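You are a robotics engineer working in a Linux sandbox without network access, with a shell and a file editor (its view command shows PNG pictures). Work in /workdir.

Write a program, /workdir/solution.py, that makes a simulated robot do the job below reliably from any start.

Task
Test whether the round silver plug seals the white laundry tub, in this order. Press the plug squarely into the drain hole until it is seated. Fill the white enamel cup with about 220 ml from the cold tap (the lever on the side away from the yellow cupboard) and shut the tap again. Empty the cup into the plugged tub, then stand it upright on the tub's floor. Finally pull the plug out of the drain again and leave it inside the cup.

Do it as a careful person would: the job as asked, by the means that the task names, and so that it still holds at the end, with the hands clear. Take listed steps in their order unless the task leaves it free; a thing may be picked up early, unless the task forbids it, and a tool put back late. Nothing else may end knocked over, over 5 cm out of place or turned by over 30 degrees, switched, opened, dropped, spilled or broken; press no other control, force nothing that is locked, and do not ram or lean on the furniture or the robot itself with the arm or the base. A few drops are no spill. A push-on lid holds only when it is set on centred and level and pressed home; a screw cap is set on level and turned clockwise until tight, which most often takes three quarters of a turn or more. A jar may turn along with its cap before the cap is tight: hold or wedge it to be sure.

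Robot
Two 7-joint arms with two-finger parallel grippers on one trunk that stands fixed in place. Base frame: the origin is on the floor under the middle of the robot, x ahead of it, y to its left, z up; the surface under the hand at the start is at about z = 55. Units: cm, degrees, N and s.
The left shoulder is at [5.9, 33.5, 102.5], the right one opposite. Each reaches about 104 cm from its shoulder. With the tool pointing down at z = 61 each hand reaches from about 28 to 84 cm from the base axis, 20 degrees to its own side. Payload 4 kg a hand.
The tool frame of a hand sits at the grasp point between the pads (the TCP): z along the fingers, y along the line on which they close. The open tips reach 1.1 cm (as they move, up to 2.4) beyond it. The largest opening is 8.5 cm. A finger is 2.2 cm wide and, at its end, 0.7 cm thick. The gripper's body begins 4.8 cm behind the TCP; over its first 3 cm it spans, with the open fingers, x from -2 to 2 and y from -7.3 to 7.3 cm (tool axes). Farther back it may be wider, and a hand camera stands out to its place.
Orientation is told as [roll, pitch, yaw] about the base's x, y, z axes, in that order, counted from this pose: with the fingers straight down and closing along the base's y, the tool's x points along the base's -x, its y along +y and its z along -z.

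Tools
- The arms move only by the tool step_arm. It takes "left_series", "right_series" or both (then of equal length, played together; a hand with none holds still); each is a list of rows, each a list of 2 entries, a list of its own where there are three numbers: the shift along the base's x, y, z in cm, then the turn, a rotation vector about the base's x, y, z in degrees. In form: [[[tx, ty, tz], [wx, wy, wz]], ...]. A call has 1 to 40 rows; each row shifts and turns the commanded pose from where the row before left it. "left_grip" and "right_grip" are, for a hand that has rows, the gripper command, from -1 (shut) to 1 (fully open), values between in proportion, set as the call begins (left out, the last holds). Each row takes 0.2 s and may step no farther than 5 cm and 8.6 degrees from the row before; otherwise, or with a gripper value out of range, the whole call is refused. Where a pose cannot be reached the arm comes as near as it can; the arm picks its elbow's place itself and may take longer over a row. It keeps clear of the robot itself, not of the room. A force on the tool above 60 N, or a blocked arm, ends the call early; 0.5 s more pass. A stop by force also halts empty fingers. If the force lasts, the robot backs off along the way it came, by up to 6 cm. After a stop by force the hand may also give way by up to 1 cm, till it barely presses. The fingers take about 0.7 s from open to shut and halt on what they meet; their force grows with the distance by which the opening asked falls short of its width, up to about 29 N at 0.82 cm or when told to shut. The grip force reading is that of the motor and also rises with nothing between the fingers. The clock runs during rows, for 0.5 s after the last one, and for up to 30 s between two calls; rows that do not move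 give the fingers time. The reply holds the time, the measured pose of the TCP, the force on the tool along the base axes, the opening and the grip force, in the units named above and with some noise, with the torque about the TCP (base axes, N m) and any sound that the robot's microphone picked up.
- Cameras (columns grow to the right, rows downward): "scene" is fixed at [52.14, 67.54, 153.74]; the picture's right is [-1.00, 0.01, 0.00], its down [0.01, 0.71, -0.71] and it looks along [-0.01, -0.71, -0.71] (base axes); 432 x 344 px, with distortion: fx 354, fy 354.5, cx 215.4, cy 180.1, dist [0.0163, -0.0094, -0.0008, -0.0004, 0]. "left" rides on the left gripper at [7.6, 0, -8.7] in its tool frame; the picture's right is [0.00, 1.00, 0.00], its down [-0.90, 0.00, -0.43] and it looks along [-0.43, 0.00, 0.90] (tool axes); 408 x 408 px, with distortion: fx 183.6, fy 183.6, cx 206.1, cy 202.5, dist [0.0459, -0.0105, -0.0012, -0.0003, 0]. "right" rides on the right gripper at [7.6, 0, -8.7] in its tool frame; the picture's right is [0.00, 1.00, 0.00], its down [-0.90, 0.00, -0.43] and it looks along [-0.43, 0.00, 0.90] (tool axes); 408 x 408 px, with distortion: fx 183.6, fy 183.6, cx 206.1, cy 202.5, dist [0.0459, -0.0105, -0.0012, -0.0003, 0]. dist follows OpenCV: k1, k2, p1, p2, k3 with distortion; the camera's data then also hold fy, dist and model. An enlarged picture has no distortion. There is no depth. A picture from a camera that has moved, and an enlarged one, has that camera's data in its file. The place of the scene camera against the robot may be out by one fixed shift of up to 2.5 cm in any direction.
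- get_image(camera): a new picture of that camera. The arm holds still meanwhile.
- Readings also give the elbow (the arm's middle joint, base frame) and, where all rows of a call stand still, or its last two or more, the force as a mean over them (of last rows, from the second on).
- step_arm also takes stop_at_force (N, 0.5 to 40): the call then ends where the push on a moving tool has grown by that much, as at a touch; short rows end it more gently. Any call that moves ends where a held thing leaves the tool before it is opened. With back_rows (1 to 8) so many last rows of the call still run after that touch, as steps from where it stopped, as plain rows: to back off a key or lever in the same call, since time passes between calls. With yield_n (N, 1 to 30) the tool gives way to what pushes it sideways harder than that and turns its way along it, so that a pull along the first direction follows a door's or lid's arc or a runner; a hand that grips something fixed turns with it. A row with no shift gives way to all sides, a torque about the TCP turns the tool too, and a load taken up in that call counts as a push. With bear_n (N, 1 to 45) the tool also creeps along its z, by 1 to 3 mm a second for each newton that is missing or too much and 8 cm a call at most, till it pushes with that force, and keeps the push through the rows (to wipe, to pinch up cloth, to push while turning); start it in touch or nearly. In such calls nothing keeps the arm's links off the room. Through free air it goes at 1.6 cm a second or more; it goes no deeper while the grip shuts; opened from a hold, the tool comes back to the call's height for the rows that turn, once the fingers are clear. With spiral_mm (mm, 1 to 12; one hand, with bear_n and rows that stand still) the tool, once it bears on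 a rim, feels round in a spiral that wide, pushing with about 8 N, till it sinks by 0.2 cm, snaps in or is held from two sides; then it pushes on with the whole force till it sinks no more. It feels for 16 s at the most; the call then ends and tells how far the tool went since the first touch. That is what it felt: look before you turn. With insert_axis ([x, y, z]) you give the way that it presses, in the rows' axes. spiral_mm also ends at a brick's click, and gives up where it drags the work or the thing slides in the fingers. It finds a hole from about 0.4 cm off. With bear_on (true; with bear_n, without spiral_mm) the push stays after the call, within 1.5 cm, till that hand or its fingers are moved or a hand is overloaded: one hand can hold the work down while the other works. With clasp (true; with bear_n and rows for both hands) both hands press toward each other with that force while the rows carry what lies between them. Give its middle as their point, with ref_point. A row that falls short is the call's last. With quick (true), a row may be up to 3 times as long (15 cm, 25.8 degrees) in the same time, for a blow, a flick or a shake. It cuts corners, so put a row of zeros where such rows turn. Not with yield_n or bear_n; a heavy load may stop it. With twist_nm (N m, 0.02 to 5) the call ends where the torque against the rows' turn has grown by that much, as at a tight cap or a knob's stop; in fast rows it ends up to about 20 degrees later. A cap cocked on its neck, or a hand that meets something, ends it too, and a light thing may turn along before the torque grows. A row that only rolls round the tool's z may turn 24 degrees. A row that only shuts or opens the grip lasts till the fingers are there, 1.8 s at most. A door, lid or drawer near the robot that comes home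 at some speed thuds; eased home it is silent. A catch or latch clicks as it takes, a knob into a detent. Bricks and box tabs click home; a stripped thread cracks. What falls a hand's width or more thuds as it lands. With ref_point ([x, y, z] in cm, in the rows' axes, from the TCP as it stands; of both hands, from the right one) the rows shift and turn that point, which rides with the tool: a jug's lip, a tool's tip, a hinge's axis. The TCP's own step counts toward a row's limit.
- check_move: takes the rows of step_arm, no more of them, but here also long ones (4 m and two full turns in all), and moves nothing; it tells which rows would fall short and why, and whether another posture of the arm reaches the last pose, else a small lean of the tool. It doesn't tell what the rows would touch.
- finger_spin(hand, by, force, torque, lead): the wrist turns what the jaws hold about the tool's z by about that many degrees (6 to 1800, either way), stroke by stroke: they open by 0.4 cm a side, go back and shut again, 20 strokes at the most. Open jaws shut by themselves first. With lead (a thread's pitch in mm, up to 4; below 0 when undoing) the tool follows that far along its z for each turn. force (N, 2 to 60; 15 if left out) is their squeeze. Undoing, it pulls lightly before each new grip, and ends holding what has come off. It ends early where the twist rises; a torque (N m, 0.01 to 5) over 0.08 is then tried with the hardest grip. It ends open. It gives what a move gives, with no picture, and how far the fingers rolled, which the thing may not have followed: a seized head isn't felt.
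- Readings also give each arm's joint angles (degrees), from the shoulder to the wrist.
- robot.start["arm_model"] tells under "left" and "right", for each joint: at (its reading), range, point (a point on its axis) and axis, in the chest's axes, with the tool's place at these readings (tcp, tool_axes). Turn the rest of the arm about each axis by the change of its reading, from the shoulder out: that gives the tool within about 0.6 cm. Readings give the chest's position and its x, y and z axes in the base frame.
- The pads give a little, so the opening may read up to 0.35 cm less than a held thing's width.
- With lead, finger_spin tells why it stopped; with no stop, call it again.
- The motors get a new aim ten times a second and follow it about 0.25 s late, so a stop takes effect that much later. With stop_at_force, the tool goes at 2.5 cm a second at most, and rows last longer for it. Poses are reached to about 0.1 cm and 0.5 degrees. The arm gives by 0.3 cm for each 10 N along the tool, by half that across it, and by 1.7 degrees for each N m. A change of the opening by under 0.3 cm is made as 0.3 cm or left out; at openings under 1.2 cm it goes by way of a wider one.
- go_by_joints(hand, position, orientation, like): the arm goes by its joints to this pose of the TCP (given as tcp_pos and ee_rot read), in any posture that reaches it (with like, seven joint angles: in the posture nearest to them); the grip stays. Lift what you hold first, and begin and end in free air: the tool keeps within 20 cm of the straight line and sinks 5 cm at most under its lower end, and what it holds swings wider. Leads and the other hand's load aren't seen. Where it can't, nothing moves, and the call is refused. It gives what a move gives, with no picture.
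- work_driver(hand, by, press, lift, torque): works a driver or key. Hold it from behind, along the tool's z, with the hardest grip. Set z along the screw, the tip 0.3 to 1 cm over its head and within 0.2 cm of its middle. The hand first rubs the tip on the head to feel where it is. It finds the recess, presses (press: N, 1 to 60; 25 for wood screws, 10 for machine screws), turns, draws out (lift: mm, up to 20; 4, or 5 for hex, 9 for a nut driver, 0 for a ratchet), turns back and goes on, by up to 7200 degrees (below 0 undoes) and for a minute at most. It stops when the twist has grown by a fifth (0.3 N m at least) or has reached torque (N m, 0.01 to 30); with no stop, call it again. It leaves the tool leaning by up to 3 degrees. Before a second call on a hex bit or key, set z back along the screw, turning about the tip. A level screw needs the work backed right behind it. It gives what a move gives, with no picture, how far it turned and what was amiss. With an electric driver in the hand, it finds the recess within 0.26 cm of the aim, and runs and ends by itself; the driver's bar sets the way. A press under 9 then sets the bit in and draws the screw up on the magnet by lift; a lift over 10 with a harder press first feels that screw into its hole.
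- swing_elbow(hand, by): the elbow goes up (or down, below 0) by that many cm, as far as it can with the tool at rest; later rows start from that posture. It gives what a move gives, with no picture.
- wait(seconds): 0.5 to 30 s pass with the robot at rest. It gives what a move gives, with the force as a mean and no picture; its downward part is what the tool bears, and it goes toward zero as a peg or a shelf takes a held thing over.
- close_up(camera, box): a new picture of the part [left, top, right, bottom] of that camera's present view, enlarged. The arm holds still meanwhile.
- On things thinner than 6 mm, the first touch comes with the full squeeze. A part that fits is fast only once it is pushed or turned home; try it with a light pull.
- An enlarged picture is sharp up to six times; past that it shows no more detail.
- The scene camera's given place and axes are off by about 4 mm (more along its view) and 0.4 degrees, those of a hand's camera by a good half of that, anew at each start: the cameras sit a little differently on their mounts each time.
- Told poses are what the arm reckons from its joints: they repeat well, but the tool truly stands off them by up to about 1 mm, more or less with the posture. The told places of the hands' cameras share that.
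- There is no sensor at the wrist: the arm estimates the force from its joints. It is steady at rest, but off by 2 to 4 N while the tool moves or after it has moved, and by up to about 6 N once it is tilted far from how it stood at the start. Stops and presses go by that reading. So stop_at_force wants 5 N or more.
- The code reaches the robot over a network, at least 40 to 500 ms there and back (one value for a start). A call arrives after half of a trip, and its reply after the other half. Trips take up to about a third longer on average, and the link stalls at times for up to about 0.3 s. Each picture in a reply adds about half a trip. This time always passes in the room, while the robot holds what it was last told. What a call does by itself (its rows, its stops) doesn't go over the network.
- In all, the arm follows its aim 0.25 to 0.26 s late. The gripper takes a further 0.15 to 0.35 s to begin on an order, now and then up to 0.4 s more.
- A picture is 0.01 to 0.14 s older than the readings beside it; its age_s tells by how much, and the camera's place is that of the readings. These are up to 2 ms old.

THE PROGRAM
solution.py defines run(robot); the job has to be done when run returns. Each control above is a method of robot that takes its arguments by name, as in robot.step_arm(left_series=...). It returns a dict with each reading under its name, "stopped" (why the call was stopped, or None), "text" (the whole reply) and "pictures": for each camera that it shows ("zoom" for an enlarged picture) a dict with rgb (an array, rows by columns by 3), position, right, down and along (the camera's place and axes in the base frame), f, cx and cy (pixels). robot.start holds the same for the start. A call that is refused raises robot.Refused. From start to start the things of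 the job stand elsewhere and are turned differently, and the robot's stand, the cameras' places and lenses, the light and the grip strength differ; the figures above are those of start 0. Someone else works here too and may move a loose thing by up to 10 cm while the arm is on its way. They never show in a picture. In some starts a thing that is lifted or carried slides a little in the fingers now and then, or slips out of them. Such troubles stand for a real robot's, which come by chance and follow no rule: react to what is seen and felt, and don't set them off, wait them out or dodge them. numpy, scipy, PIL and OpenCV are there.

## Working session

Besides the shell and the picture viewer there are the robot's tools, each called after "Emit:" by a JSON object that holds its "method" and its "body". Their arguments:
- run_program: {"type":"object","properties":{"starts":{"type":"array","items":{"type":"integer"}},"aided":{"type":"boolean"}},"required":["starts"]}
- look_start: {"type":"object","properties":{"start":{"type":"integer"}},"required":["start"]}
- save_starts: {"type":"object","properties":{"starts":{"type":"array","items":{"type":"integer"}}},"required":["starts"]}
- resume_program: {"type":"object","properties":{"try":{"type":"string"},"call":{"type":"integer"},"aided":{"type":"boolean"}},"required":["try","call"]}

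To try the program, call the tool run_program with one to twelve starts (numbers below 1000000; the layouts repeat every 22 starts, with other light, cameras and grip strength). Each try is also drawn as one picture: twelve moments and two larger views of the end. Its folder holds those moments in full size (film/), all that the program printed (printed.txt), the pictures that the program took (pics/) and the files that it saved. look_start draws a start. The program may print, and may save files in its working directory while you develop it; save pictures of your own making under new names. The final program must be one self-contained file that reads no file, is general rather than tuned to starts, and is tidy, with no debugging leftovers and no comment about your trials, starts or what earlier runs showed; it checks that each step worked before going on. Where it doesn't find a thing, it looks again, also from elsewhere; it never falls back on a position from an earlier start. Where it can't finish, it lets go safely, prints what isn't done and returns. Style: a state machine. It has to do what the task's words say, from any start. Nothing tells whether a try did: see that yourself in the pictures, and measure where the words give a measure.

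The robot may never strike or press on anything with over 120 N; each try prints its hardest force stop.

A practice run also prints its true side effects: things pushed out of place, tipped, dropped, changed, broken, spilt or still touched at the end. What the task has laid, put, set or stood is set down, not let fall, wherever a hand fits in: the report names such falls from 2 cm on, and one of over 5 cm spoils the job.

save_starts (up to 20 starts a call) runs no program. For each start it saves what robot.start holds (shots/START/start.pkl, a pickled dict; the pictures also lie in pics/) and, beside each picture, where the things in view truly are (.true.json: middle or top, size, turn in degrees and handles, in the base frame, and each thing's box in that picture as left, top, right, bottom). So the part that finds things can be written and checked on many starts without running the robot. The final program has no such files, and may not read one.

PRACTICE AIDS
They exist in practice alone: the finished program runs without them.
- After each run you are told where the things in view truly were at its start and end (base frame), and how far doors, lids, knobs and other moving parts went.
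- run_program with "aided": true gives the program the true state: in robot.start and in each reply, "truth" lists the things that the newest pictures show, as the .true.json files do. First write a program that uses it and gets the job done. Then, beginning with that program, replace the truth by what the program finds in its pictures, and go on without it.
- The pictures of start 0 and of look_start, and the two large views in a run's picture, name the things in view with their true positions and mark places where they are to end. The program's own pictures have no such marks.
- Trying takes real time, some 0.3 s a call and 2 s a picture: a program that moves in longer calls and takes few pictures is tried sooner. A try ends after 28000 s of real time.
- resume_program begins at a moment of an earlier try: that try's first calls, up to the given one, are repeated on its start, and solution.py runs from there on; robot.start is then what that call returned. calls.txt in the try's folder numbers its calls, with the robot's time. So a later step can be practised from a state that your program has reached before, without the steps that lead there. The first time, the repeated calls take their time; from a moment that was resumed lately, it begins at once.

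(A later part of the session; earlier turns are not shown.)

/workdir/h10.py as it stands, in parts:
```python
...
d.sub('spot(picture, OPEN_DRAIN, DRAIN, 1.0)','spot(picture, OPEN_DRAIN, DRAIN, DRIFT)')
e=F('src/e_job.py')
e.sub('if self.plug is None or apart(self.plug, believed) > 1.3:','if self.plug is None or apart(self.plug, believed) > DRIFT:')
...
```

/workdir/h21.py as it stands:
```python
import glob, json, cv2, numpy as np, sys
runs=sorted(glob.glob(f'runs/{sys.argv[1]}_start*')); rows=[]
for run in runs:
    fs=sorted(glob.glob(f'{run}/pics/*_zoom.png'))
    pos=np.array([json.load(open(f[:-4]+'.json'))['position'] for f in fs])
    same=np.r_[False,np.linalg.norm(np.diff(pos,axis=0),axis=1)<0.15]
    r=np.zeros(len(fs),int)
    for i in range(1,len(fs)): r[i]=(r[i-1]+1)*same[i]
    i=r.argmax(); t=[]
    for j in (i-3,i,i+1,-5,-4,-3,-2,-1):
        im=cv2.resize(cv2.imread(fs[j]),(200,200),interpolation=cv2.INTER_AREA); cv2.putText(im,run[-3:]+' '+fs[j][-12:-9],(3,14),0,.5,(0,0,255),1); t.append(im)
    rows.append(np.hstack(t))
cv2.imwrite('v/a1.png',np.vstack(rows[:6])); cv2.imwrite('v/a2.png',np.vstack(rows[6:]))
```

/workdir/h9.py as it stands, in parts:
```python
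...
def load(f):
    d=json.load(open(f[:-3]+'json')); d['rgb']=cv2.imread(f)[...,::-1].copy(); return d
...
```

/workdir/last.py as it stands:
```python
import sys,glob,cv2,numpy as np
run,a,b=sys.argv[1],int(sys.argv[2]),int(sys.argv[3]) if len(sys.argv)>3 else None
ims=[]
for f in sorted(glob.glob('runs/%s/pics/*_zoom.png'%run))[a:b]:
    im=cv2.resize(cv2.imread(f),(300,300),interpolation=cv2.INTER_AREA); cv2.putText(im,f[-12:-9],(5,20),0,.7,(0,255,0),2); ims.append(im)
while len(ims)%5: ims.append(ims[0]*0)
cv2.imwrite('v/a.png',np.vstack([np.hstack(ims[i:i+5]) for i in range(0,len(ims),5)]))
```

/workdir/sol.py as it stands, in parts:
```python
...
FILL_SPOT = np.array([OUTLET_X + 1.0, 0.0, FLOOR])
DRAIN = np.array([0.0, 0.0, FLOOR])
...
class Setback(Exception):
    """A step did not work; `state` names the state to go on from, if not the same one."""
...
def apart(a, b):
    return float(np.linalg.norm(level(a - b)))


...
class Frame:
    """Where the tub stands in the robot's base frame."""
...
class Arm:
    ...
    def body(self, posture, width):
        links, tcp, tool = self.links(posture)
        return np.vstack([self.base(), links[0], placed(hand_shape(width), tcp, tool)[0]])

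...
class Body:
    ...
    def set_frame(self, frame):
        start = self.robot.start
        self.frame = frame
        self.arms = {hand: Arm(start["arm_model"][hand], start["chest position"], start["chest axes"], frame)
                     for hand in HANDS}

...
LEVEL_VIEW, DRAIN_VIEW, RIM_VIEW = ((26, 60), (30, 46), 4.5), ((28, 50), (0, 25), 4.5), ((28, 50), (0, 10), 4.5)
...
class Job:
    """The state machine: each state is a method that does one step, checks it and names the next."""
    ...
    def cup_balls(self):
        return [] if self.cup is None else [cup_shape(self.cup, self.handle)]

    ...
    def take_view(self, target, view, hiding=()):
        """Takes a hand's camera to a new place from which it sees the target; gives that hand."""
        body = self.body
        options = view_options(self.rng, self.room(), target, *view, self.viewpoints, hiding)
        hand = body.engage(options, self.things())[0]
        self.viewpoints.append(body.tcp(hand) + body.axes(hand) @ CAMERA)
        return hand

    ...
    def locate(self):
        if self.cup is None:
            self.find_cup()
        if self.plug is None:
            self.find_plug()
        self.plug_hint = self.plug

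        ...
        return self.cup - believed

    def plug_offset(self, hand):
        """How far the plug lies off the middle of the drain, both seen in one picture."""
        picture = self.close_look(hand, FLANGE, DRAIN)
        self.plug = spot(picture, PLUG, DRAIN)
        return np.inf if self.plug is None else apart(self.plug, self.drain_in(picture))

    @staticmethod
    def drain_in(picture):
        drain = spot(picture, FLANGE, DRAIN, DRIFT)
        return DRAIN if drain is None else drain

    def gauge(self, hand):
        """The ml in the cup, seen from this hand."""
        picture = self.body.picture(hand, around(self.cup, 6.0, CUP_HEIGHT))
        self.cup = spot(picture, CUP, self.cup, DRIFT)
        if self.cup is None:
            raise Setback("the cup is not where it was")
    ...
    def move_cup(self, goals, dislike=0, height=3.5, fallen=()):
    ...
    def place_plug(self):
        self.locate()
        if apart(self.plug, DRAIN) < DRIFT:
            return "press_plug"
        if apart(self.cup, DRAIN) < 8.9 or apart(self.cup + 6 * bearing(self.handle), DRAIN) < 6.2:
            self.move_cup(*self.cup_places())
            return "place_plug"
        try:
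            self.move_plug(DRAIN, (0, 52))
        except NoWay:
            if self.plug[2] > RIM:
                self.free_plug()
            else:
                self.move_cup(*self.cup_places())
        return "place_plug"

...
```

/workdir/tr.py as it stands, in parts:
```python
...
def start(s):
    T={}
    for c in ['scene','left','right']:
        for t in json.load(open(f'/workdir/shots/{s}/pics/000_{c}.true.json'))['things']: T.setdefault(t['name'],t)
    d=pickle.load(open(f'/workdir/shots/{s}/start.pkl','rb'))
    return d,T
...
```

View /workdir/v/a3.png

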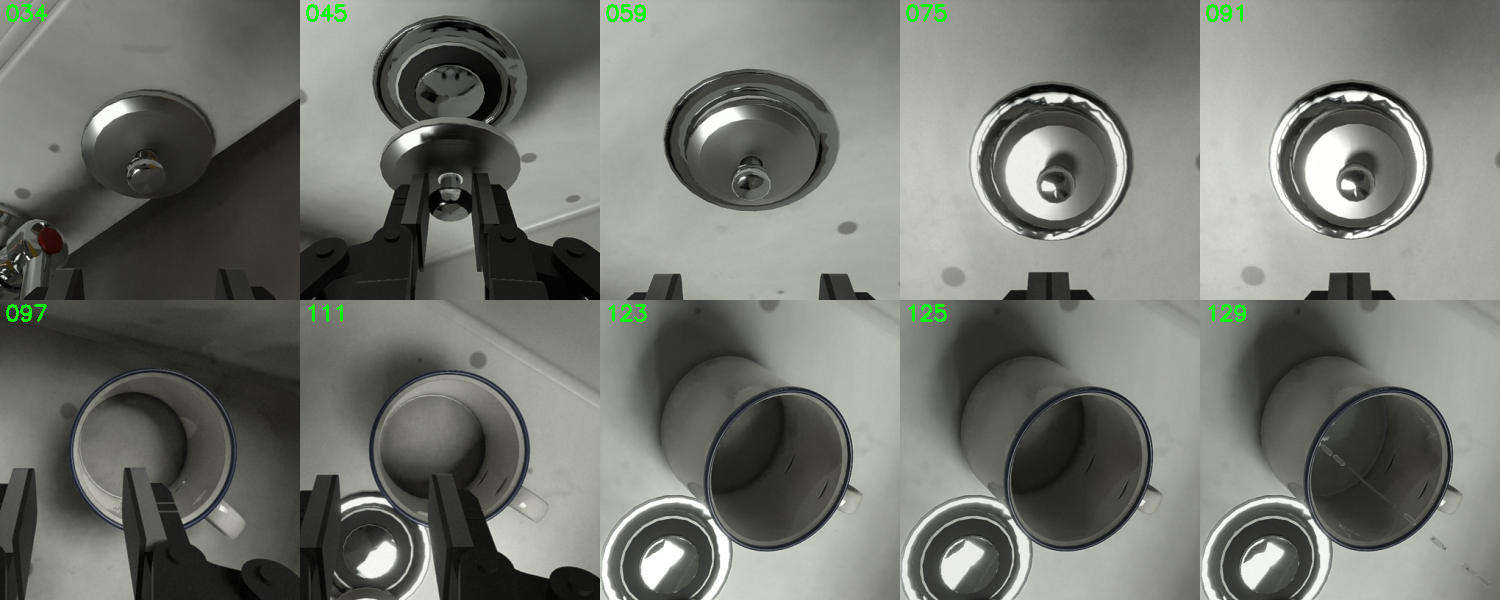

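View /workdir/v/a4.png

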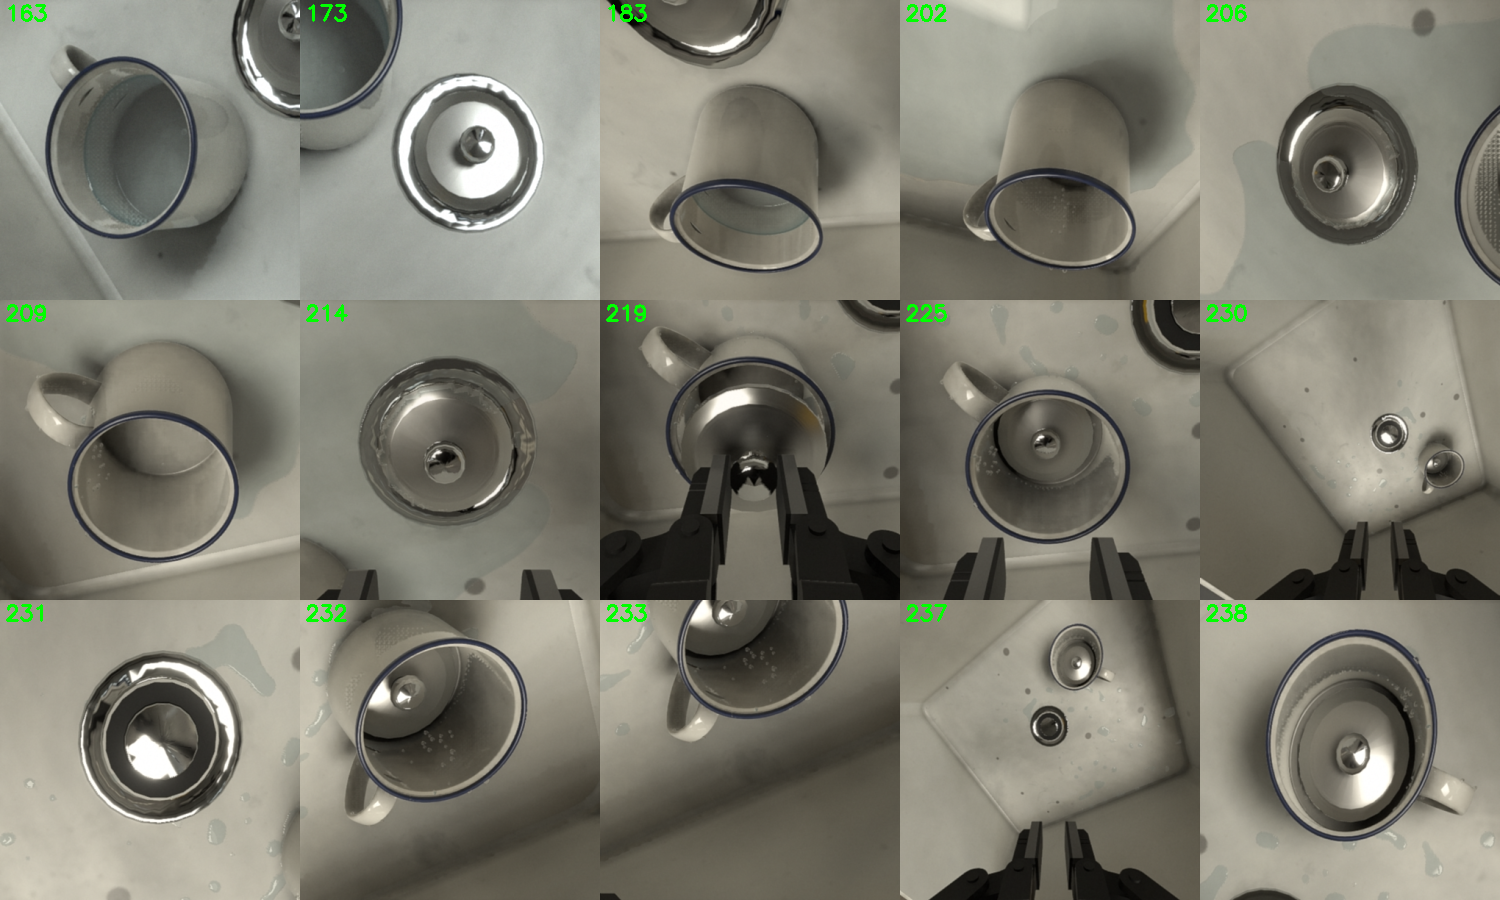

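```bash
cd /workdir && cp -r src src_v11 && python3 - <<'EOF'
p='src/e_job.py'
s=open(p).read()
old1='''        self.locate()
        if apart(self.cup, FILL_SPOT) < 1.0:
            return "fill_cup"
        self.move_cup(FILL_SPOT)
        return "place_cup"
'''
new1='''        self.locate()
        if apart(self.cup, FILL_SPOT) < 1.0:
            self.confirm_plug()
            return "fill_cup"
        self.move_cup(FILL_SPOT)
        return "place_cup"
'''
old2='''        self.locate()
        if not any(self.plug_offset(self.take_view(DRAIN, DRAIN_VIEW, self.cup_balls())) < 0.8 for _ in range(2)):
            raise Setback("the plug has not stayed in the drain", "place_plug")
        return "check_cup" if self.pours else "empty_cup"
'''
new2='''        self.locate()
        self.confirm_plug()
        return "check_cup" if self.pours else "empty_cup"
'''
old3='''    @staticmethod
    def drain_in(picture):
'''
new3='''    def confirm_plug(self):
        if not any(self.plug_offset(self.take_view(DRAIN, DRAIN_VIEW, self.cup_balls())) < 0.8 for _ in range(2)):
            raise Setback("the plug has not stayed in the drain", "place_plug")

    @staticmethod
    def drain_in(picture):
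'''
for a,b in ((old1,new1),(old2,new2),(old3,new3)):
    assert s.count(a)==1
    s=s.replace(a,b)
open(p,'w').write(s)
EOF
python3 build.py && diff solution_v11.py sol.py; cp sol.py solution_v12.py && cp sol.py solution.py && python3 -c "import solution; print(solution.ATTEMPTS, solution.AFTER_SETBACK, solution.STEPS)"
```

```text
1270a1271,1274
>     def confirm_plug(self):
>         if not any(self.plug_offset(self.take_view(DRAIN, DRAIN_VIEW, self.cup_balls())) < 0.8 for _ in range(2)):
>             raise Setback("the plug has not stayed in the drain", "place_plug")
> 
1557a1562
>             self.confirm_plug()
1588,1589c1593
<         if not any(self.plug_offset(self.take_view(DRAIN, DRAIN_VIEW, self.cup_balls())) < 0.8 for _ in range(2)):
<             raise Setback("the plug has not stayed in the drain", "place_plug")
---
>         self.confirm_plug()
10 {'empty_cup': 'check_plug'} [('plug the drain', ('find_tub', 'survey', 'place_plug', 'press_plug')), ('fill the cup', ('place_cup', 'fill_cup')), ('empty the cup into the plugged tub and stand it up', ('check_plug', 'empty_cup', 'check_cup')), ('leave the plug in the cup, with the hands clear', ('stow_plug', 'clear_hands'))]
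```

Emit:
{"method": "run_program", "body": {"starts": [315,318,319,320,321,322,323,324,325,326,327,328]}}

```text
start 315: the program ran to its end; ended at 523 s after 184 calls; force stops 0; side effects: none; picture: runs/060_start315/film.png
truly, at the start (base frame, cm): plug middle [80.5, 26.3, 87.3], turned 21.0 degrees; laundry tub plug hole top [68.1, -2.6, 55.0], turned -45.0 degrees; mixing cup middle [71.1, -23.9, 59.0], turned -162.0 degrees; laundry tub middle [70.3, -0.4, 43.0], turned -45.0 degrees; laundry tub inside top [66.0, -4.7, 55.0], turned -45.0 degrees
truly, at the end (base frame, cm): plug middle [62.8, -13.5, 56.7], turned 5.0 degrees; laundry tub plug hole top [68.1, -2.6, 55.0], turned -45.0 degrees; mixing cup middle [63.1, -14.9, 59.0], turned -80.0 degrees; laundry tub middle [70.3, -0.4, 43.0], turned -45.0 degrees; laundry tub inside top [66.0, -4.7, 55.0], turned -45.0 degrees
truly, parts that move: tap spout turns from 0 (shut) to 60 (open) degrees: 0 at the start, 0 to 0 on the way, 0 at the end; hot tap turns from 0 (shut) to 85 (open) degrees: 0 at the start, 0 to 0 on the way, 0 at the end; cold tap turns from 0 (shut) to 85 (open) degrees: -0 at the start, -0 to 6.6 on the way, 0 at the end
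The cup holds about 223 ml.
Done: the plug lies in the cup, which stands upright in the tub.

start 318: the program ran to its end; ended at 438 s after 178 calls; force stops 0; side effects: none; picture: runs/060_start318/film.png
truly, at the start (base frame, cm): plug middle [78.0, 21.0, 87.3], turned -47.0 degrees; laundry tub plug hole top [71.6, -6.2, 55.0], turned -45.0 degrees; mixing cup middle [66.3, -28.2, 59.0], turned 74.0 degrees; laundry tub middle [73.9, -3.9, 43.0], turned -45.0 degrees; laundry tub inside top [69.5, -8.3, 55.0], turned -45.0 degrees
truly, at the end (base frame, cm): plug middle [69.4, -18.6, 56.7], turned -62.0 degrees; laundry tub plug hole top [71.6, -6.2, 55.0], turned -45.0 degrees; mixing cup middle [69.0, -16.9, 59.0], turned 97.0 degrees; laundry tub middle [73.9, -3.9, 43.0], turned -45.0 degrees; laundry tub inside top [69.5, -8.3, 55.0], turned -45.0 degrees
truly, parts that move: tap spout turns from 0 (shut) to 60 (open) degrees: 0 at the start, 0 to 0 on the way, 0 at the end; hot tap turns from 0 (shut) to 85 (open) degrees: 0 at the start, 0 to 0 on the way, 0 at the end; cold tap turns from 0 (shut) to 85 (open) degrees: -0 at the start, -0 to 6.8 on the way, 0 at the end
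The cup holds about 218 ml.
Done: the plug lies in the cup, which stands upright in the tub.

start 319: the program ran to its end; ended at 524 s after 208 calls; force stops 0; side effects: none; picture: runs/060_start319/film.png
truly, at the start (base frame, cm): plug middle [65.9, 27.6, 87.3], turned 175.0 degrees; laundry tub plug hole top [64.6, -6.2, 55.0], turned -45.0 degrees; mixing cup middle [53.4, -21.5, 59.0], turned -47.0 degrees; laundry tub middle [66.8, -3.9, 43.0], turned -45.0 degrees; laundry tub inside top [62.4, -8.3, 55.0], turned -45.0 degrees; tap spout middle [78.3, 7.6, 113.0], turned to 0.0 degrees (shut 0.0, open 60.0); hot tap middle [79.3, 17.6, 93.1], turned to 0.0 degrees (shut 0.0, open 85.0)
truly, at the end (base frame, cm): plug middle [54.7, 0.1, 56.7], turned 143.0 degrees; laundry tub plug hole top [64.6, -6.2, 55.0], turned -45.0 degrees; mixing cup middle [54.6, 1.6, 59.0], turned 92.0 degrees; laundry tub middle [66.8, -3.9, 43.0], turned -45.0 degrees; laundry tub inside top [62.4, -8.3, 55.0], turned -45.0 degrees
truly, parts that move: tap spout turns from 0 (shut) to 60 (open) degrees: 0 at the start, 0 to 0 on the way, 0 at the end; hot tap turns from 0 (shut) to 85 (open) degrees: 0 at the start, 0 to 0 on the way, 0 at the end; cold tap turns from 0 (shut) to 85 (open) degrees: -0 at the start, -0 to 6.7 on the way, 0 at the end
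The cup holds about 223 ml.
Done: the plug lies in the cup, which stands upright in the tub.

start 320: the program ran to its end; ended at 461 s after 200 calls; force stops 0; side effects: none; picture: runs/060_start320/film.png
truly, at the start (base frame, cm): plug middle [77.4, 21.8, 87.3], turned 128.0 degrees; laundry tub plug hole top [64.6, -6.2, 55.0], turned -45.0 degrees; mixing cup middle [51.9, -19.2, 59.0], turned 22.0 degrees; laundry tub middle [66.8, -3.9, 43.0], turned -45.0 degrees; laundry tub inside top [62.4, -8.3, 55.0], turned -45.0 degrees
truly, at the end (base frame, cm): plug middle [50.7, -1.9, 56.7], turned 139.0 degrees; laundry tub plug hole top [64.6, -6.2, 55.0], turned -45.0 degrees; mixing cup middle [49.3, -1.8, 59.0], turned 180.0 degrees; laundry tub middle [66.8, -3.9, 43.0], turned -45.0 degrees; laundry tub inside top [62.4, -8.3, 55.0], turned -45.0 degrees
truly, parts that move: tap spout turns from 0 (shut) to 60 (open) degrees: 0 at the start, 0 to 0 on the way, 0 at the end; hot tap turns from 0 (shut) to 85 (open) degrees: 0 at the start, 0 to 0 on the way, 0 at the end; cold tap turns from 0 (shut) to 85 (open) degrees: -0 at the start, -0 to 7.3 on the way, 0 at the end
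The cup holds about 221 ml.
Done: the plug lies in the cup, which stands upright in the tub.

start 321: the program ran to its end; ended at 565 s after 241 calls; force stops 0; side effects: none; picture: runs/060_start321/film.png
truly, at the start (base frame, cm): plug middle [87.1, 6.9, 87.3], turned 130.0 degrees; laundry tub plug hole top [61.3, 0.0, 55.0], turned -90.0 degrees; mixing cup middle [63.2, -9.9, 59.0], turned -77.0 degrees; laundry tub middle [64.4, 0.0, 43.0], turned -90.0 degrees; laundry tub inside top [58.3, 0.0, 55.0], turned -90.0 degrees; tap spout middle [80.7, 0.0, 113.0], turned to 0.0 degrees (shut 0.0, open 60.0)
truly, at the end (base frame, cm): plug middle [62.6, -12.9, 56.7], turned 102.0 degrees; laundry tub plug hole top [61.3, 0.0, 55.0], turned -90.0 degrees; mixing cup middle [62.0, -14.2, 59.0], turned -116.0 degrees; laundry tub middle [64.4, 0.0, 43.0], turned -90.0 degrees; laundry tub inside top [58.3, 0.0, 55.0], turned -90.0 degrees
truly, parts that move: tap spout turns from 0 (shut) to 60 (open) degrees: 0 at the start, 0 to 0 on the way, 0 at the end; cold tap turns from 0 (shut) to 85 (open) degrees: -0 at the start, -0 to 7.6 on the way, 0 at the end; hot tap turns from 0 (shut) to 85 (open) degrees: 0 at the start, 0 to 0 on the way, 0 at the end
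The cup holds about 223 ml.
Setback in empty_cup: the left hand did not get through: stopped in row 6 (left hand): the held thing left the tool; the commanded pose is now the measured one.
Done: the plug lies in the cup, which stands upright in the tub.

start 322: the program ran to its end; ended at 421 s after 176 calls; force stops 0; side effects: none; picture: runs/060_start322/film.png
truly, at the start (base frame, cm): plug middle [69.5, 30.5, 87.3], turned -50.0 degrees; laundry tub plug hole top [64.6, -6.2, 55.0], turned -45.0 degrees; mixing cup middle [57.7, -13.3, 59.0], turned -47.0 degrees; laundry tub middle [66.8, -3.9, 43.0], turned -45.0 degrees; laundry tub inside top [62.4, -8.3, 55.0], turned -45.0 degrees; tap spout middle [78.3, 7.6, 113.0], turned to 0.0 degrees (shut 0.0, open 60.0); hot tap middle [79.3, 17.6, 93.1], turned to 0.0 degrees (shut 0.0, open 85.0)
truly, at the end (base frame, cm): plug middle [54.5, 0.1, 56.7], turned -67.0 degrees; laundry tub plug hole top [64.6, -6.2, 55.0], turned -45.0 degrees; mixing cup middle [55.7, 1.2, 59.0], turned 43.0 degrees; laundry tub middle [66.8, -3.9, 43.0], turned -45.0 degrees; laundry tub inside top [62.4, -8.3, 55.0], turned -45.0 degrees
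truly, parts that move: tap spout turns from 0 (shut) to 60 (open) degrees: 0 at the start, 0 to 0 on the way, 0 at the end; hot tap turns from 0 (shut) to 85 (open) degrees: 0 at the start, 0 to 0 on the way, 0 at the end; cold tap turns from 0 (shut) to 85 (open) degrees: -0 at the start, -0 to 7.4 on the way, 0 at the end
The cup holds about 218 ml.
Done: the plug lies in the cup, which stands upright in the tub.

start 323: the program ran to its end; ended at 430 s after 172 calls; force stops 0; side effects: none; picture: runs/060_start323/film.png
truly, at the start (base frame, cm): plug middle [72.5, 23.4, 87.3], turned -53.0 degrees; laundry tub plug hole top [64.6, -6.2, 55.0], turned -45.0 degrees; mixing cup middle [70.6, -26.9, 59.0], turned -62.0 degrees; laundry tub middle [66.8, -3.9, 43.0], turned -45.0 degrees; laundry tub inside top [62.4, -8.3, 55.0], turned -45.0 degrees
truly, at the end (base frame, cm): plug middle [54.1, 4.4, 56.7], turned -41.0 degrees; laundry tub plug hole top [64.6, -6.2, 55.0], turned -45.0 degrees; mixing cup middle [55.5, 4.7, 59.0], turned 20.0 degrees; laundry tub middle [66.8, -3.9, 43.0], turned -45.0 degrees; laundry tub inside top [62.4, -8.3, 55.0], turned -45.0 degrees
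truly, parts that move: tap spout turns from 0 (shut) to 60 (open) degrees: 0 at the start, 0 to 0 on the way, 0 at the end; hot tap turns from 0 (shut) to 85 (open) degrees: 0 at the start, 0 to 0 on the way, 0 at the end; cold tap turns from 0 (shut) to 85 (open) degrees: -0 at the start, -0 to 7.4 on the way, 0 at the end
The cup holds about 225 ml.
Done: the plug lies in the cup, which stands upright in the tub.

start 324: the program ran to its end; ended at 449 s after 179 calls; force stops 0; side effects: none; picture: runs/060_start324/film.png
truly, at the start (base frame, cm): plug middle [77.0, 14.4, 87.3], turned -135.0 degrees; laundry tub plug hole top [64.6, -6.2, 55.0], turned -45.0 degrees; mixing cup middle [69.4, -26.7, 59.0], turned 82.0 degrees; laundry tub middle [66.8, -3.9, 43.0], turned -45.0 degrees; laundry tub inside top [62.4, -8.3, 55.0], turned -45.0 degrees
truly, at the end (base frame, cm): plug middle [54.7, 4.9, 56.7], turned -133.0 degrees; laundry tub plug hole top [64.6, -6.2, 55.0], turned -45.0 degrees; mixing cup middle [53.4, 5.5, 59.0], turned 150.0 degrees; laundry tub middle [66.8, -3.9, 43.0], turned -45.0 degrees; laundry tub inside top [62.4, -8.3, 55.0], turned -45.0 degrees
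truly, parts that move: tap spout turns from 0 (shut) to 60 (open) degrees: 0 at the start, 0 to 0 on the way, 0 at the end; hot tap turns from 0 (shut) to 85 (open) degrees: 0 at the start, 0 to 0 on the way, 0 at the end; cold tap turns from 0 (shut) to 85 (open) degrees: -0 at the start, -0 to 7.1 on the way, 0.1 at the end
The cup holds about 221 ml.
Done: the plug lies in the cup, which stands upright in the tub.

start 325: the program ran to its end; ended at 453 s after 188 calls; force stops 0; side effects: none; picture: runs/060_start325/film.png
truly, at the start (base frame, cm): plug middle [72.1, 20.4, 87.3], turned 103.0 degrees; laundry tub plug hole top [64.6, -6.2, 55.0], turned -45.0 degrees; mixing cup middle [81.1, -9.3, 59.0], turned 56.0 degrees; laundry tub middle [66.8, -3.9, 43.0], turned -45.0 degrees; laundry tub inside top [62.4, -8.3, 55.0], turned -45.0 degrees
truly, at the end (base frame, cm): plug middle [55.0, 1.6, 56.7], turned 95.0 degrees; laundry tub plug hole top [64.6, -6.2, 55.0], turned -45.0 degrees; mixing cup middle [55.1, 3.1, 59.0], turned 88.0 degrees; laundry tub middle [66.8, -3.9, 43.0], turned -45.0 degrees; laundry tub inside top [62.4, -8.3, 55.0], turned -45.0 degrees
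truly, parts that move: tap spout turns from 0 (shut) to 60 (open) degrees: 0 at the start, 0 to 0 on the way, 0 at the end; hot tap turns from 0 (shut) to 85 (open) degrees: 0 at the start, 0 to 0 on the way, 0 at the end; cold tap turns from 0 (shut) to 85 (open) degrees: -0 at the start, -0 to 7.3 on the way, 0.1 at the end
Setback in place_plug: the fingers missed the plug.
The cup holds about 223 ml.
Done: the plug lies in the cup, which stands upright in the tub.

start 326: the program ran to its end; ended at 460 s after 203 calls; force stops 0; side effects: none; picture: runs/060_start326/film.png
truly, at the start (base frame, cm): plug middle [85.7, 11.9, 87.3], turned -111.0 degrees; laundry tub plug hole top [61.3, 0.0, 55.0], turned -90.0 degrees; mixing cup middle [45.4, 4.7, 59.0], turned -121.0 degrees; laundry tub middle [64.4, 0.0, 43.0], turned -90.0 degrees; laundry tub inside top [58.3, 0.0, 55.0], turned -90.0 degrees
truly, at the end (base frame, cm): plug middle [62.1, -14.8, 56.7], turned -143.0 degrees; laundry tub plug hole top [61.3, 0.0, 55.0], turned -90.0 degrees; mixing cup middle [62.8, -15.9, 59.0], turned -57.0 degrees; laundry tub middle [64.4, 0.0, 43.0], turned -90.0 degrees; laundry tub inside top [58.3, 0.0, 55.0], turned -90.0 degrees
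truly, parts that move: tap spout turns from 0 (shut) to 60 (open) degrees: 0 at the start, 0 to 0 on the way, 0 at the end; cold tap turns from 0 (shut) to 85 (open) degrees: -0 at the start, -0 to 7.7 on the way, 0 at the end; hot tap turns from 0 (shut) to 85 (open) degrees: 0 at the start, 0 to 0 on the way, 0 at the end
Setback in place_cup: the cup is not where it was.
The cup holds about 221 ml.
Done: the plug lies in the cup, which stands upright in the tub.

start 327: the program ran to its end; ended at 449 s after 171 calls; force stops 0; side effects: none; picture: runs/060_start327/film.png
truly, at the start (base frame, cm): plug middle [72.7, 23.1, 87.3], turned -40.0 degrees; laundry tub plug hole top [64.6, -6.2, 55.0], turned -45.0 degrees; mixing cup middle [65.2, -22.6, 59.0], turned -22.0 degrees; laundry tub middle [66.8, -3.9, 43.0], turned -45.0 degrees; laundry tub inside top [62.4, -8.3, 55.0], turned -45.0 degrees
truly, at the end (base frame, cm): plug middle [56.9, -16.0, 56.7], turned -32.0 degrees; laundry tub plug hole top [64.6, -6.2, 55.0], turned -45.0 degrees; mixing cup middle [56.6, -17.4, 59.0], turned -99.0 degrees; laundry tub middle [66.8, -3.9, 43.0], turned -45.0 degrees; laundry tub inside top [62.4, -8.3, 55.0], turned -45.0 degrees
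truly, parts that move: hot tap turns from 0 (shut) to 85 (open) degrees: 0 at the start, 0 to 0 on the way, 0 at the end; tap spout turns from 0 (shut) to 60 (open) degrees: 0 at the start, 0 to 0 on the way, 0 at the end; cold tap turns from 0 (shut) to 85 (open) degrees: -0 at the start, -0 to 8.3 on the way, 0 at the end
The cup holds about 221 ml.
Done: the plug lies in the cup, which stands upright in the tub.

start 328: the program ran to its end; ended at 527 s after 223 calls; force stops 0; side effects: none; picture: runs/060_start328/film.png
truly, at the start (base frame, cm): plug middle [84.9, 2.3, 87.3], turned -66.0 degrees; laundry tub plug hole top [56.3, -5.0, 55.0], turned -90.0 degrees; mixing cup middle [52.4, -16.2, 59.0], turned 146.0 degrees; laundry tub middle [59.5, -5.0, 43.0], turned -90.0 degrees; laundry tub inside top [53.3, -5.0, 55.0], turned -90.0 degrees; tap spout middle [75.7, -5.0, 113.0], turned to 0.0 degrees (shut 0.0, open 60.0)
truly, at the end (base frame, cm): plug middle [59.2, -19.2, 56.7], turned -93.0 degrees; laundry tub plug hole top [56.3, -5.0, 55.0], turned -90.0 degrees; mixing cup middle [60.7, -19.2, 59.0], turned -1.0 degrees; laundry tub middle [59.5, -5.0, 43.0], turned -90.0 degrees; laundry tub inside top [53.3, -5.0, 55.0], turned -90.0 degrees
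truly, parts that move: tap spout turns from 0 (shut) to 60 (open) degrees: 0 at the start, 0 to 0 on the way, 0 at the end; cold tap turns from 0 (shut) to 85 (open) degrees: -0 at the start, -0 to 6.8 on the way, 0 at the end; hot tap turns from 0 (shut) to 85 (open) degrees: 0 at the start, 0 to 0 on the way, 0 at the end
The cup holds about 221 ml.
Done: the plug lies in the cup, which stands upright in the tub.
```

```bash
cd /workdir && python3 h21.py 060 && python3 last.py 060_start321 -20 1000 && cp v/a.png v/a3.png; cut -c1-100 runs/060_start321/calls.txt | sed -n 150,215p | tr '\n' ';'; cat res4.py | head -60; cat res4_cfg.txt
```

```text
150 335.1 s wait;151 335.2 s close_up;152 342.0 s wait;153 342.1 s close_up;154 343.0 s step_arm;155 344.9 s wait;156 345.1 s close_up;157 346.1 s step_arm;158 347.0 s step_arm;159 350.0 s step_arm;160 350.1 s close_up;161 354.9 s wait;162 355.0 s close_up;163 357.8 s step_arm;164 360.2 s step_arm;165 363.3 s go_by_joints;166 365.9 s go_by_joints;167 367.7 s step_arm;168 369.5 s go_by_joints;169 371.9 s go_by_joints;170 374.1 s go_by_joints;171 374.2 s close_up;172 381.3 s go_by_joints;173 383.1 s go_by_joints;174 385.0 s go_by_joints;175 386.6 s step_arm;176 390.0 s go_by_joints;177 393.3 s go_by_joints;178 396.6 s go_by_joints;179 399.9 s go_by_joints;180 400.1 s close_up;181 404.7 s step_arm;182 406.3 s step_arm;183 408.1 s step_arm;184 409.9 s step_arm;185 414.2 s step_arm;186 416.5 s step_arm;187 419.6 s go_by_joints;188 422.8 s go_by_joints;189 422.9 s close_up;190 423.2 s close_up;191 425.9 s go_by_joints;192 426.2 s close_up;193 434.2 s go_by_joints;194 437.4 s go_by_joints;195 440.5 s go_by_joints;196 442.1 s step_arm;197 444.6 s go_by_joints;198 447.1 s go_by_joints;199 449.6 s go_by_joints;200 452.1 s go_by_joints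;201 452.4 s close_up;202 456.9 s step_arm;203 458.6 s step_arm;204 460.4 s step_arm;205 465.6 s step_arm;206 474.2 s step_arm;207 481.2 s step_arm;208 483.9 s wait;209 492.5 s step_arm;210 493.9 s step_arm;211 497.1 s step_arm;212 498.1 s step_arm;213 503.3 s step_arm;214 505.0 s step_arm;215 505.8 s step_arm;"""resume harness for the tries 049_start164/174/175: the tub's frame is given, the state machine goes on from stow_plug"""
import sys,pickle; sys.path.insert(0,'/workdir')
import dev, sol
from sol import *
FR=eval(open('/workdir/res4_cfg.txt').read())
def run(robot):
    s0=pickle.load(open('/workdir/shots/0/start.pkl','rb'))
    for k in('arm_model','chest position','chest axes'):
        if k not in robot.start: robot.start[k]=s0[k]
    robot.start['pictures']=dict(s0['pictures'],**robot.start.get('pictures',{}))
    fr=FR[min(FR,key=lambda t:abs(t-robot.start['clock']))]
    def find_tub(job):
        job.body.set_frame(Frame(*fr)); job.plug_hint=DRAIN; job.pours=1
        return 'stow_plug'
    Job.find_tub=find_tub
    sol.run(robot)
{223.9:(71.6,-6.2,45.0),230.3:(56.3,-5.0,0.0),206.3:(55.0,41.3,90.0)}
```

View /workdir/v/a3.png

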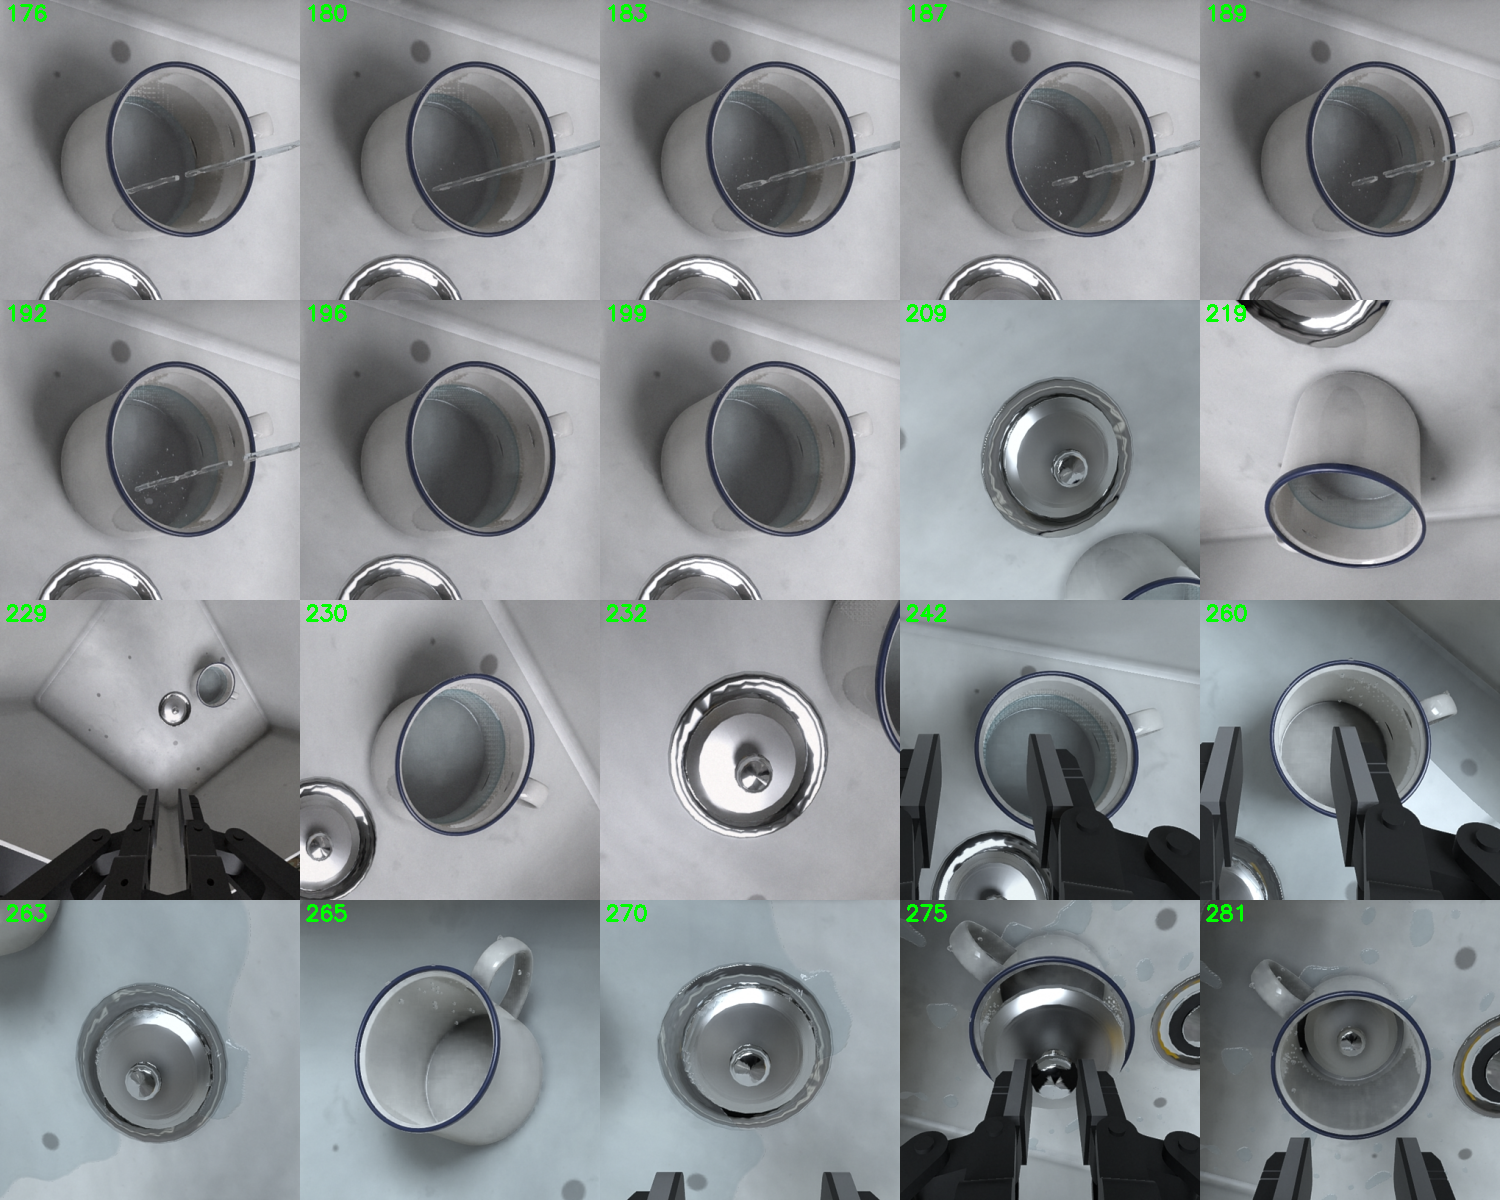

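View /workdir/v/a1.png

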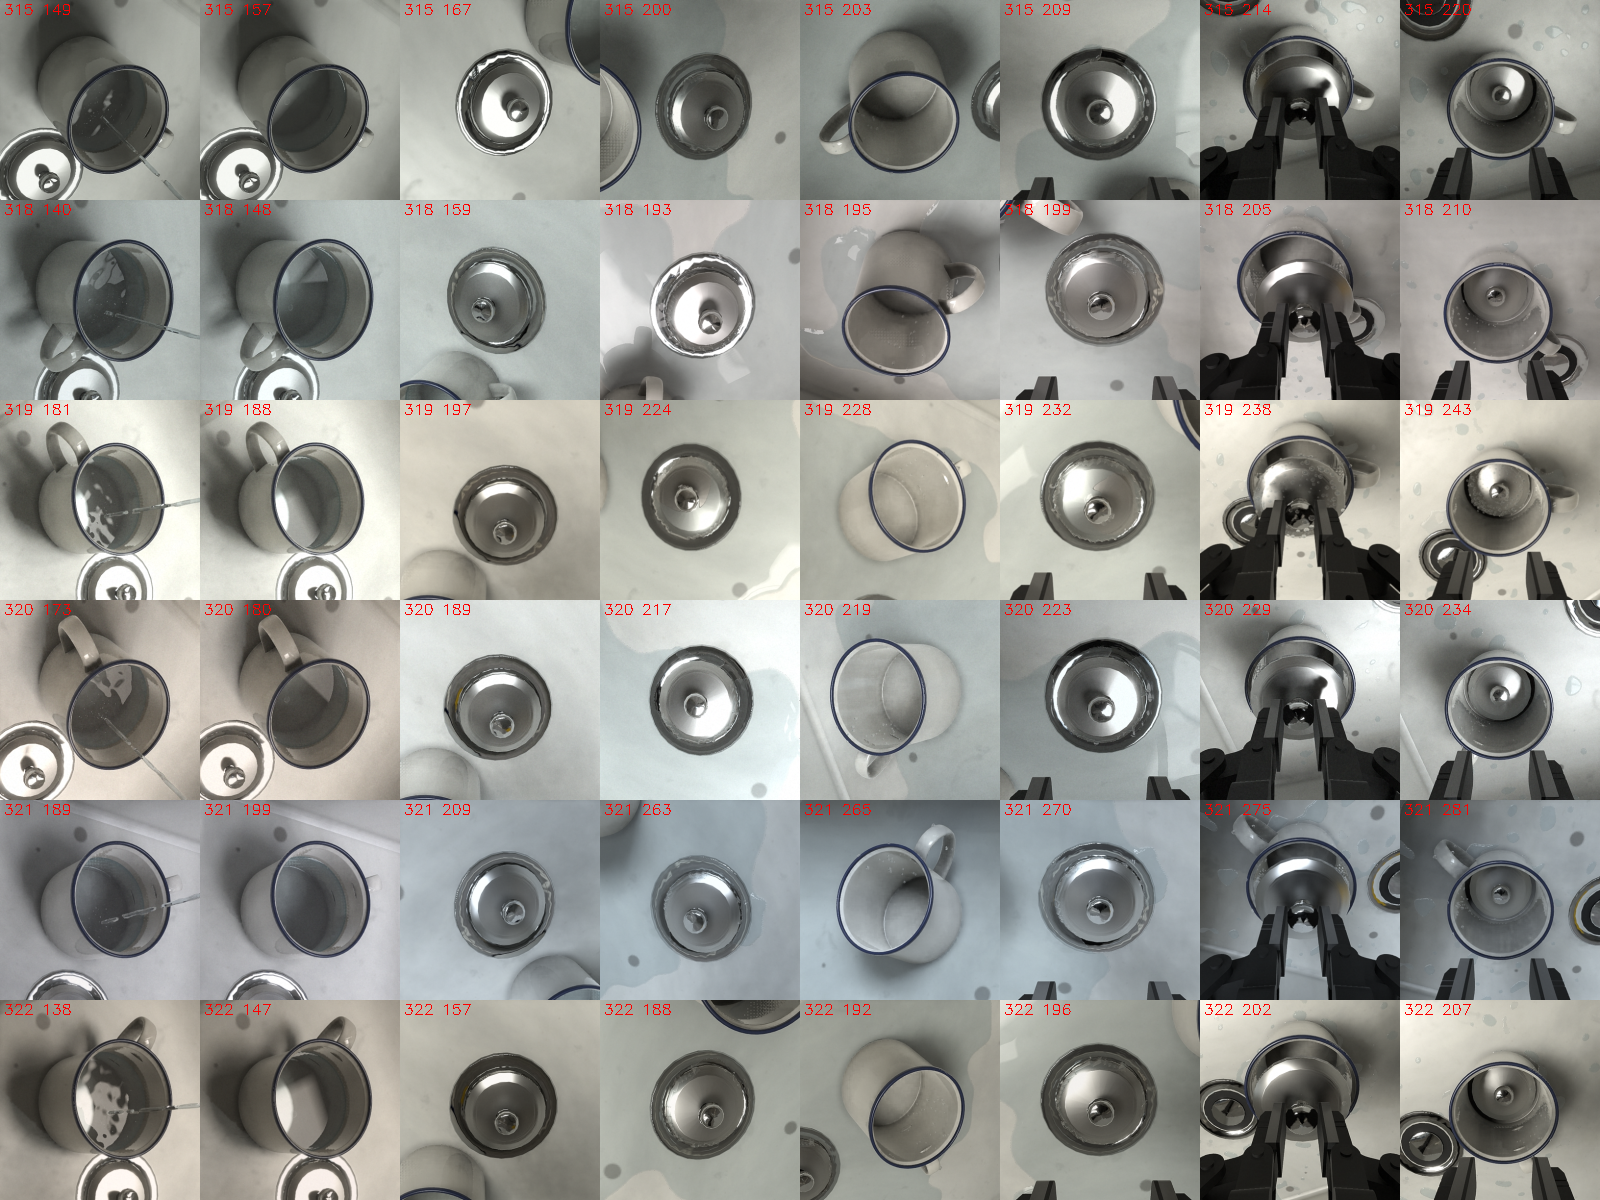

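View /workdir/v/a2.png

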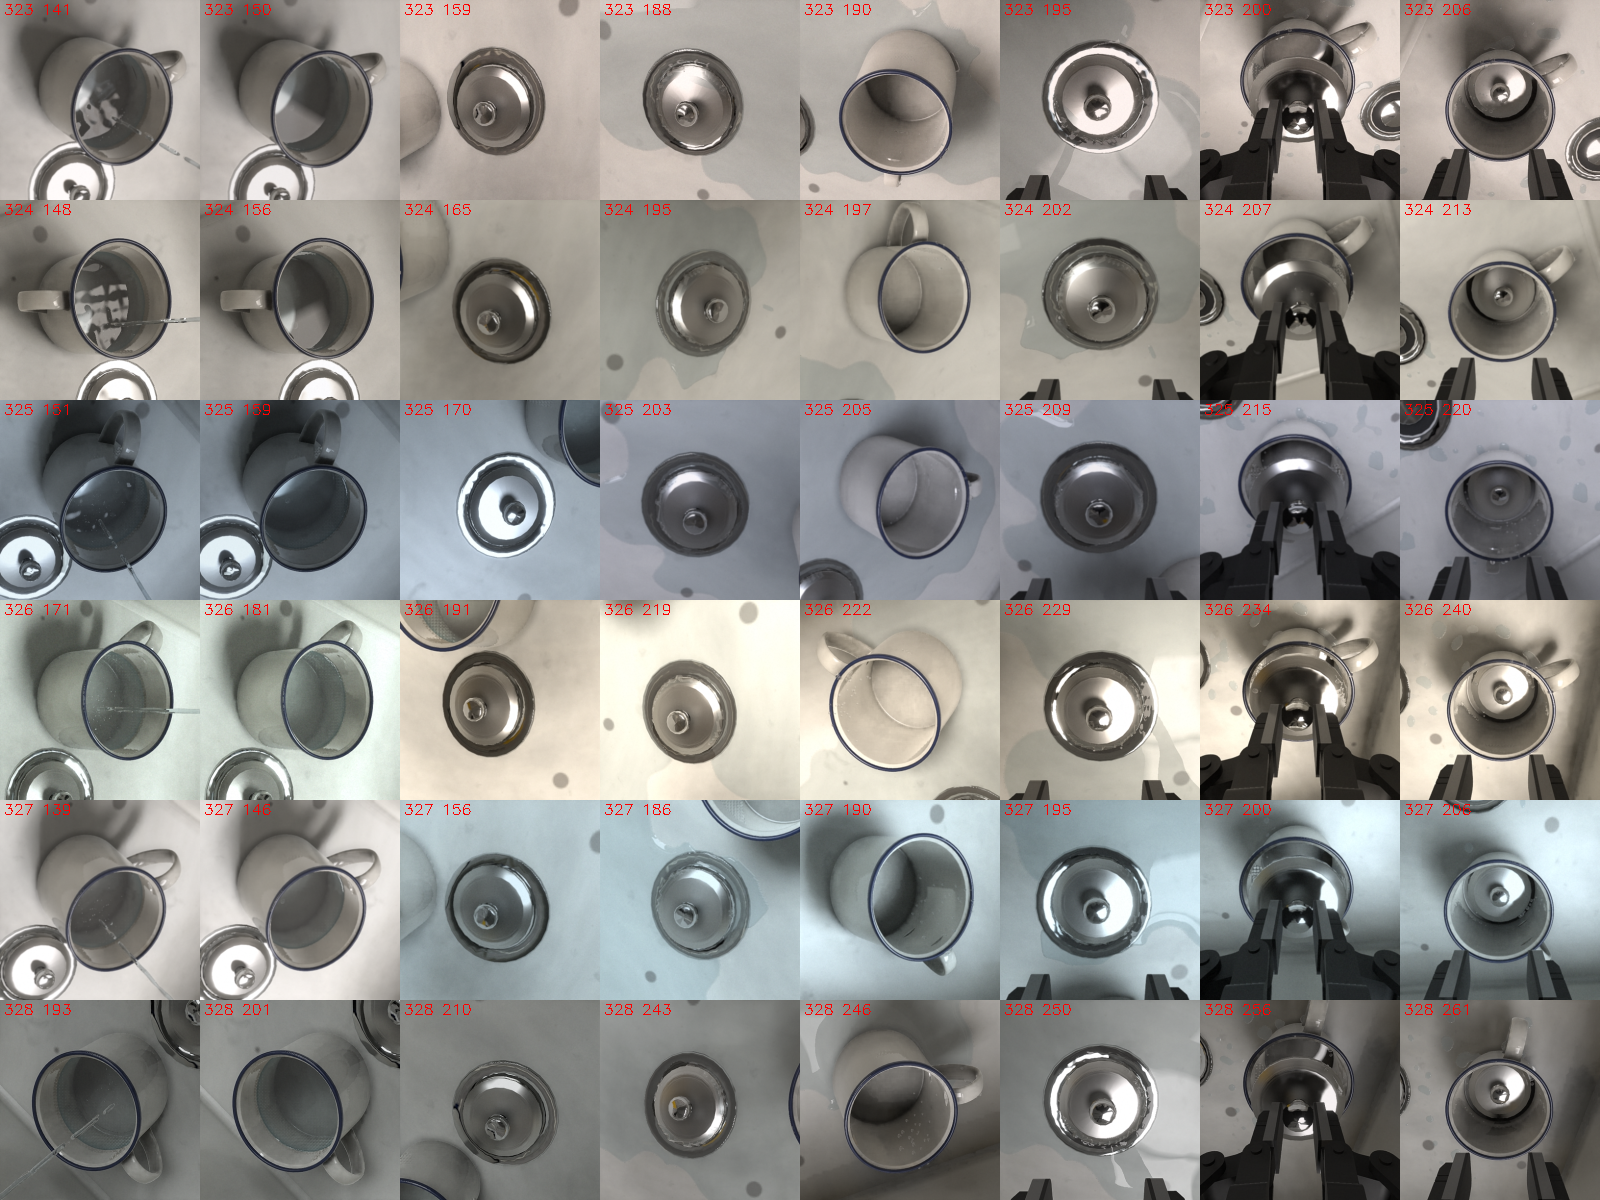

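```bash
cd /workdir && cat > res5.py <<'EOF'
"""resume harness for 059_start315, call 86: the plug is believed seated but lies beside the drain"""
import sys,pickle; sys.path.insert(0,'/workdir')
import sol
from sol import *
def run(robot):
    s0=pickle.load(open('/workdir/shots/0/start.pkl','rb'))
    for k in('arm_model','chest position','chest axes'):
        if k not in robot.start: robot.start[k]=s0[k]
    robot.start['pictures']=dict(s0['pictures'],**robot.start.get('pictures',{}))
    def find_tub(job):
        job.body.set_frame(Frame(68.1,-2.6,45.0)); job.plug_hint=DRAIN; job.plug=DRAIN.copy()
        return 'place_cup'
    Job.find_tub=find_tub
    sol.run(robot)
EOF
cmp sol.py solution_v12.py && cp res5.py solution.py
```

```text
(no output)
```

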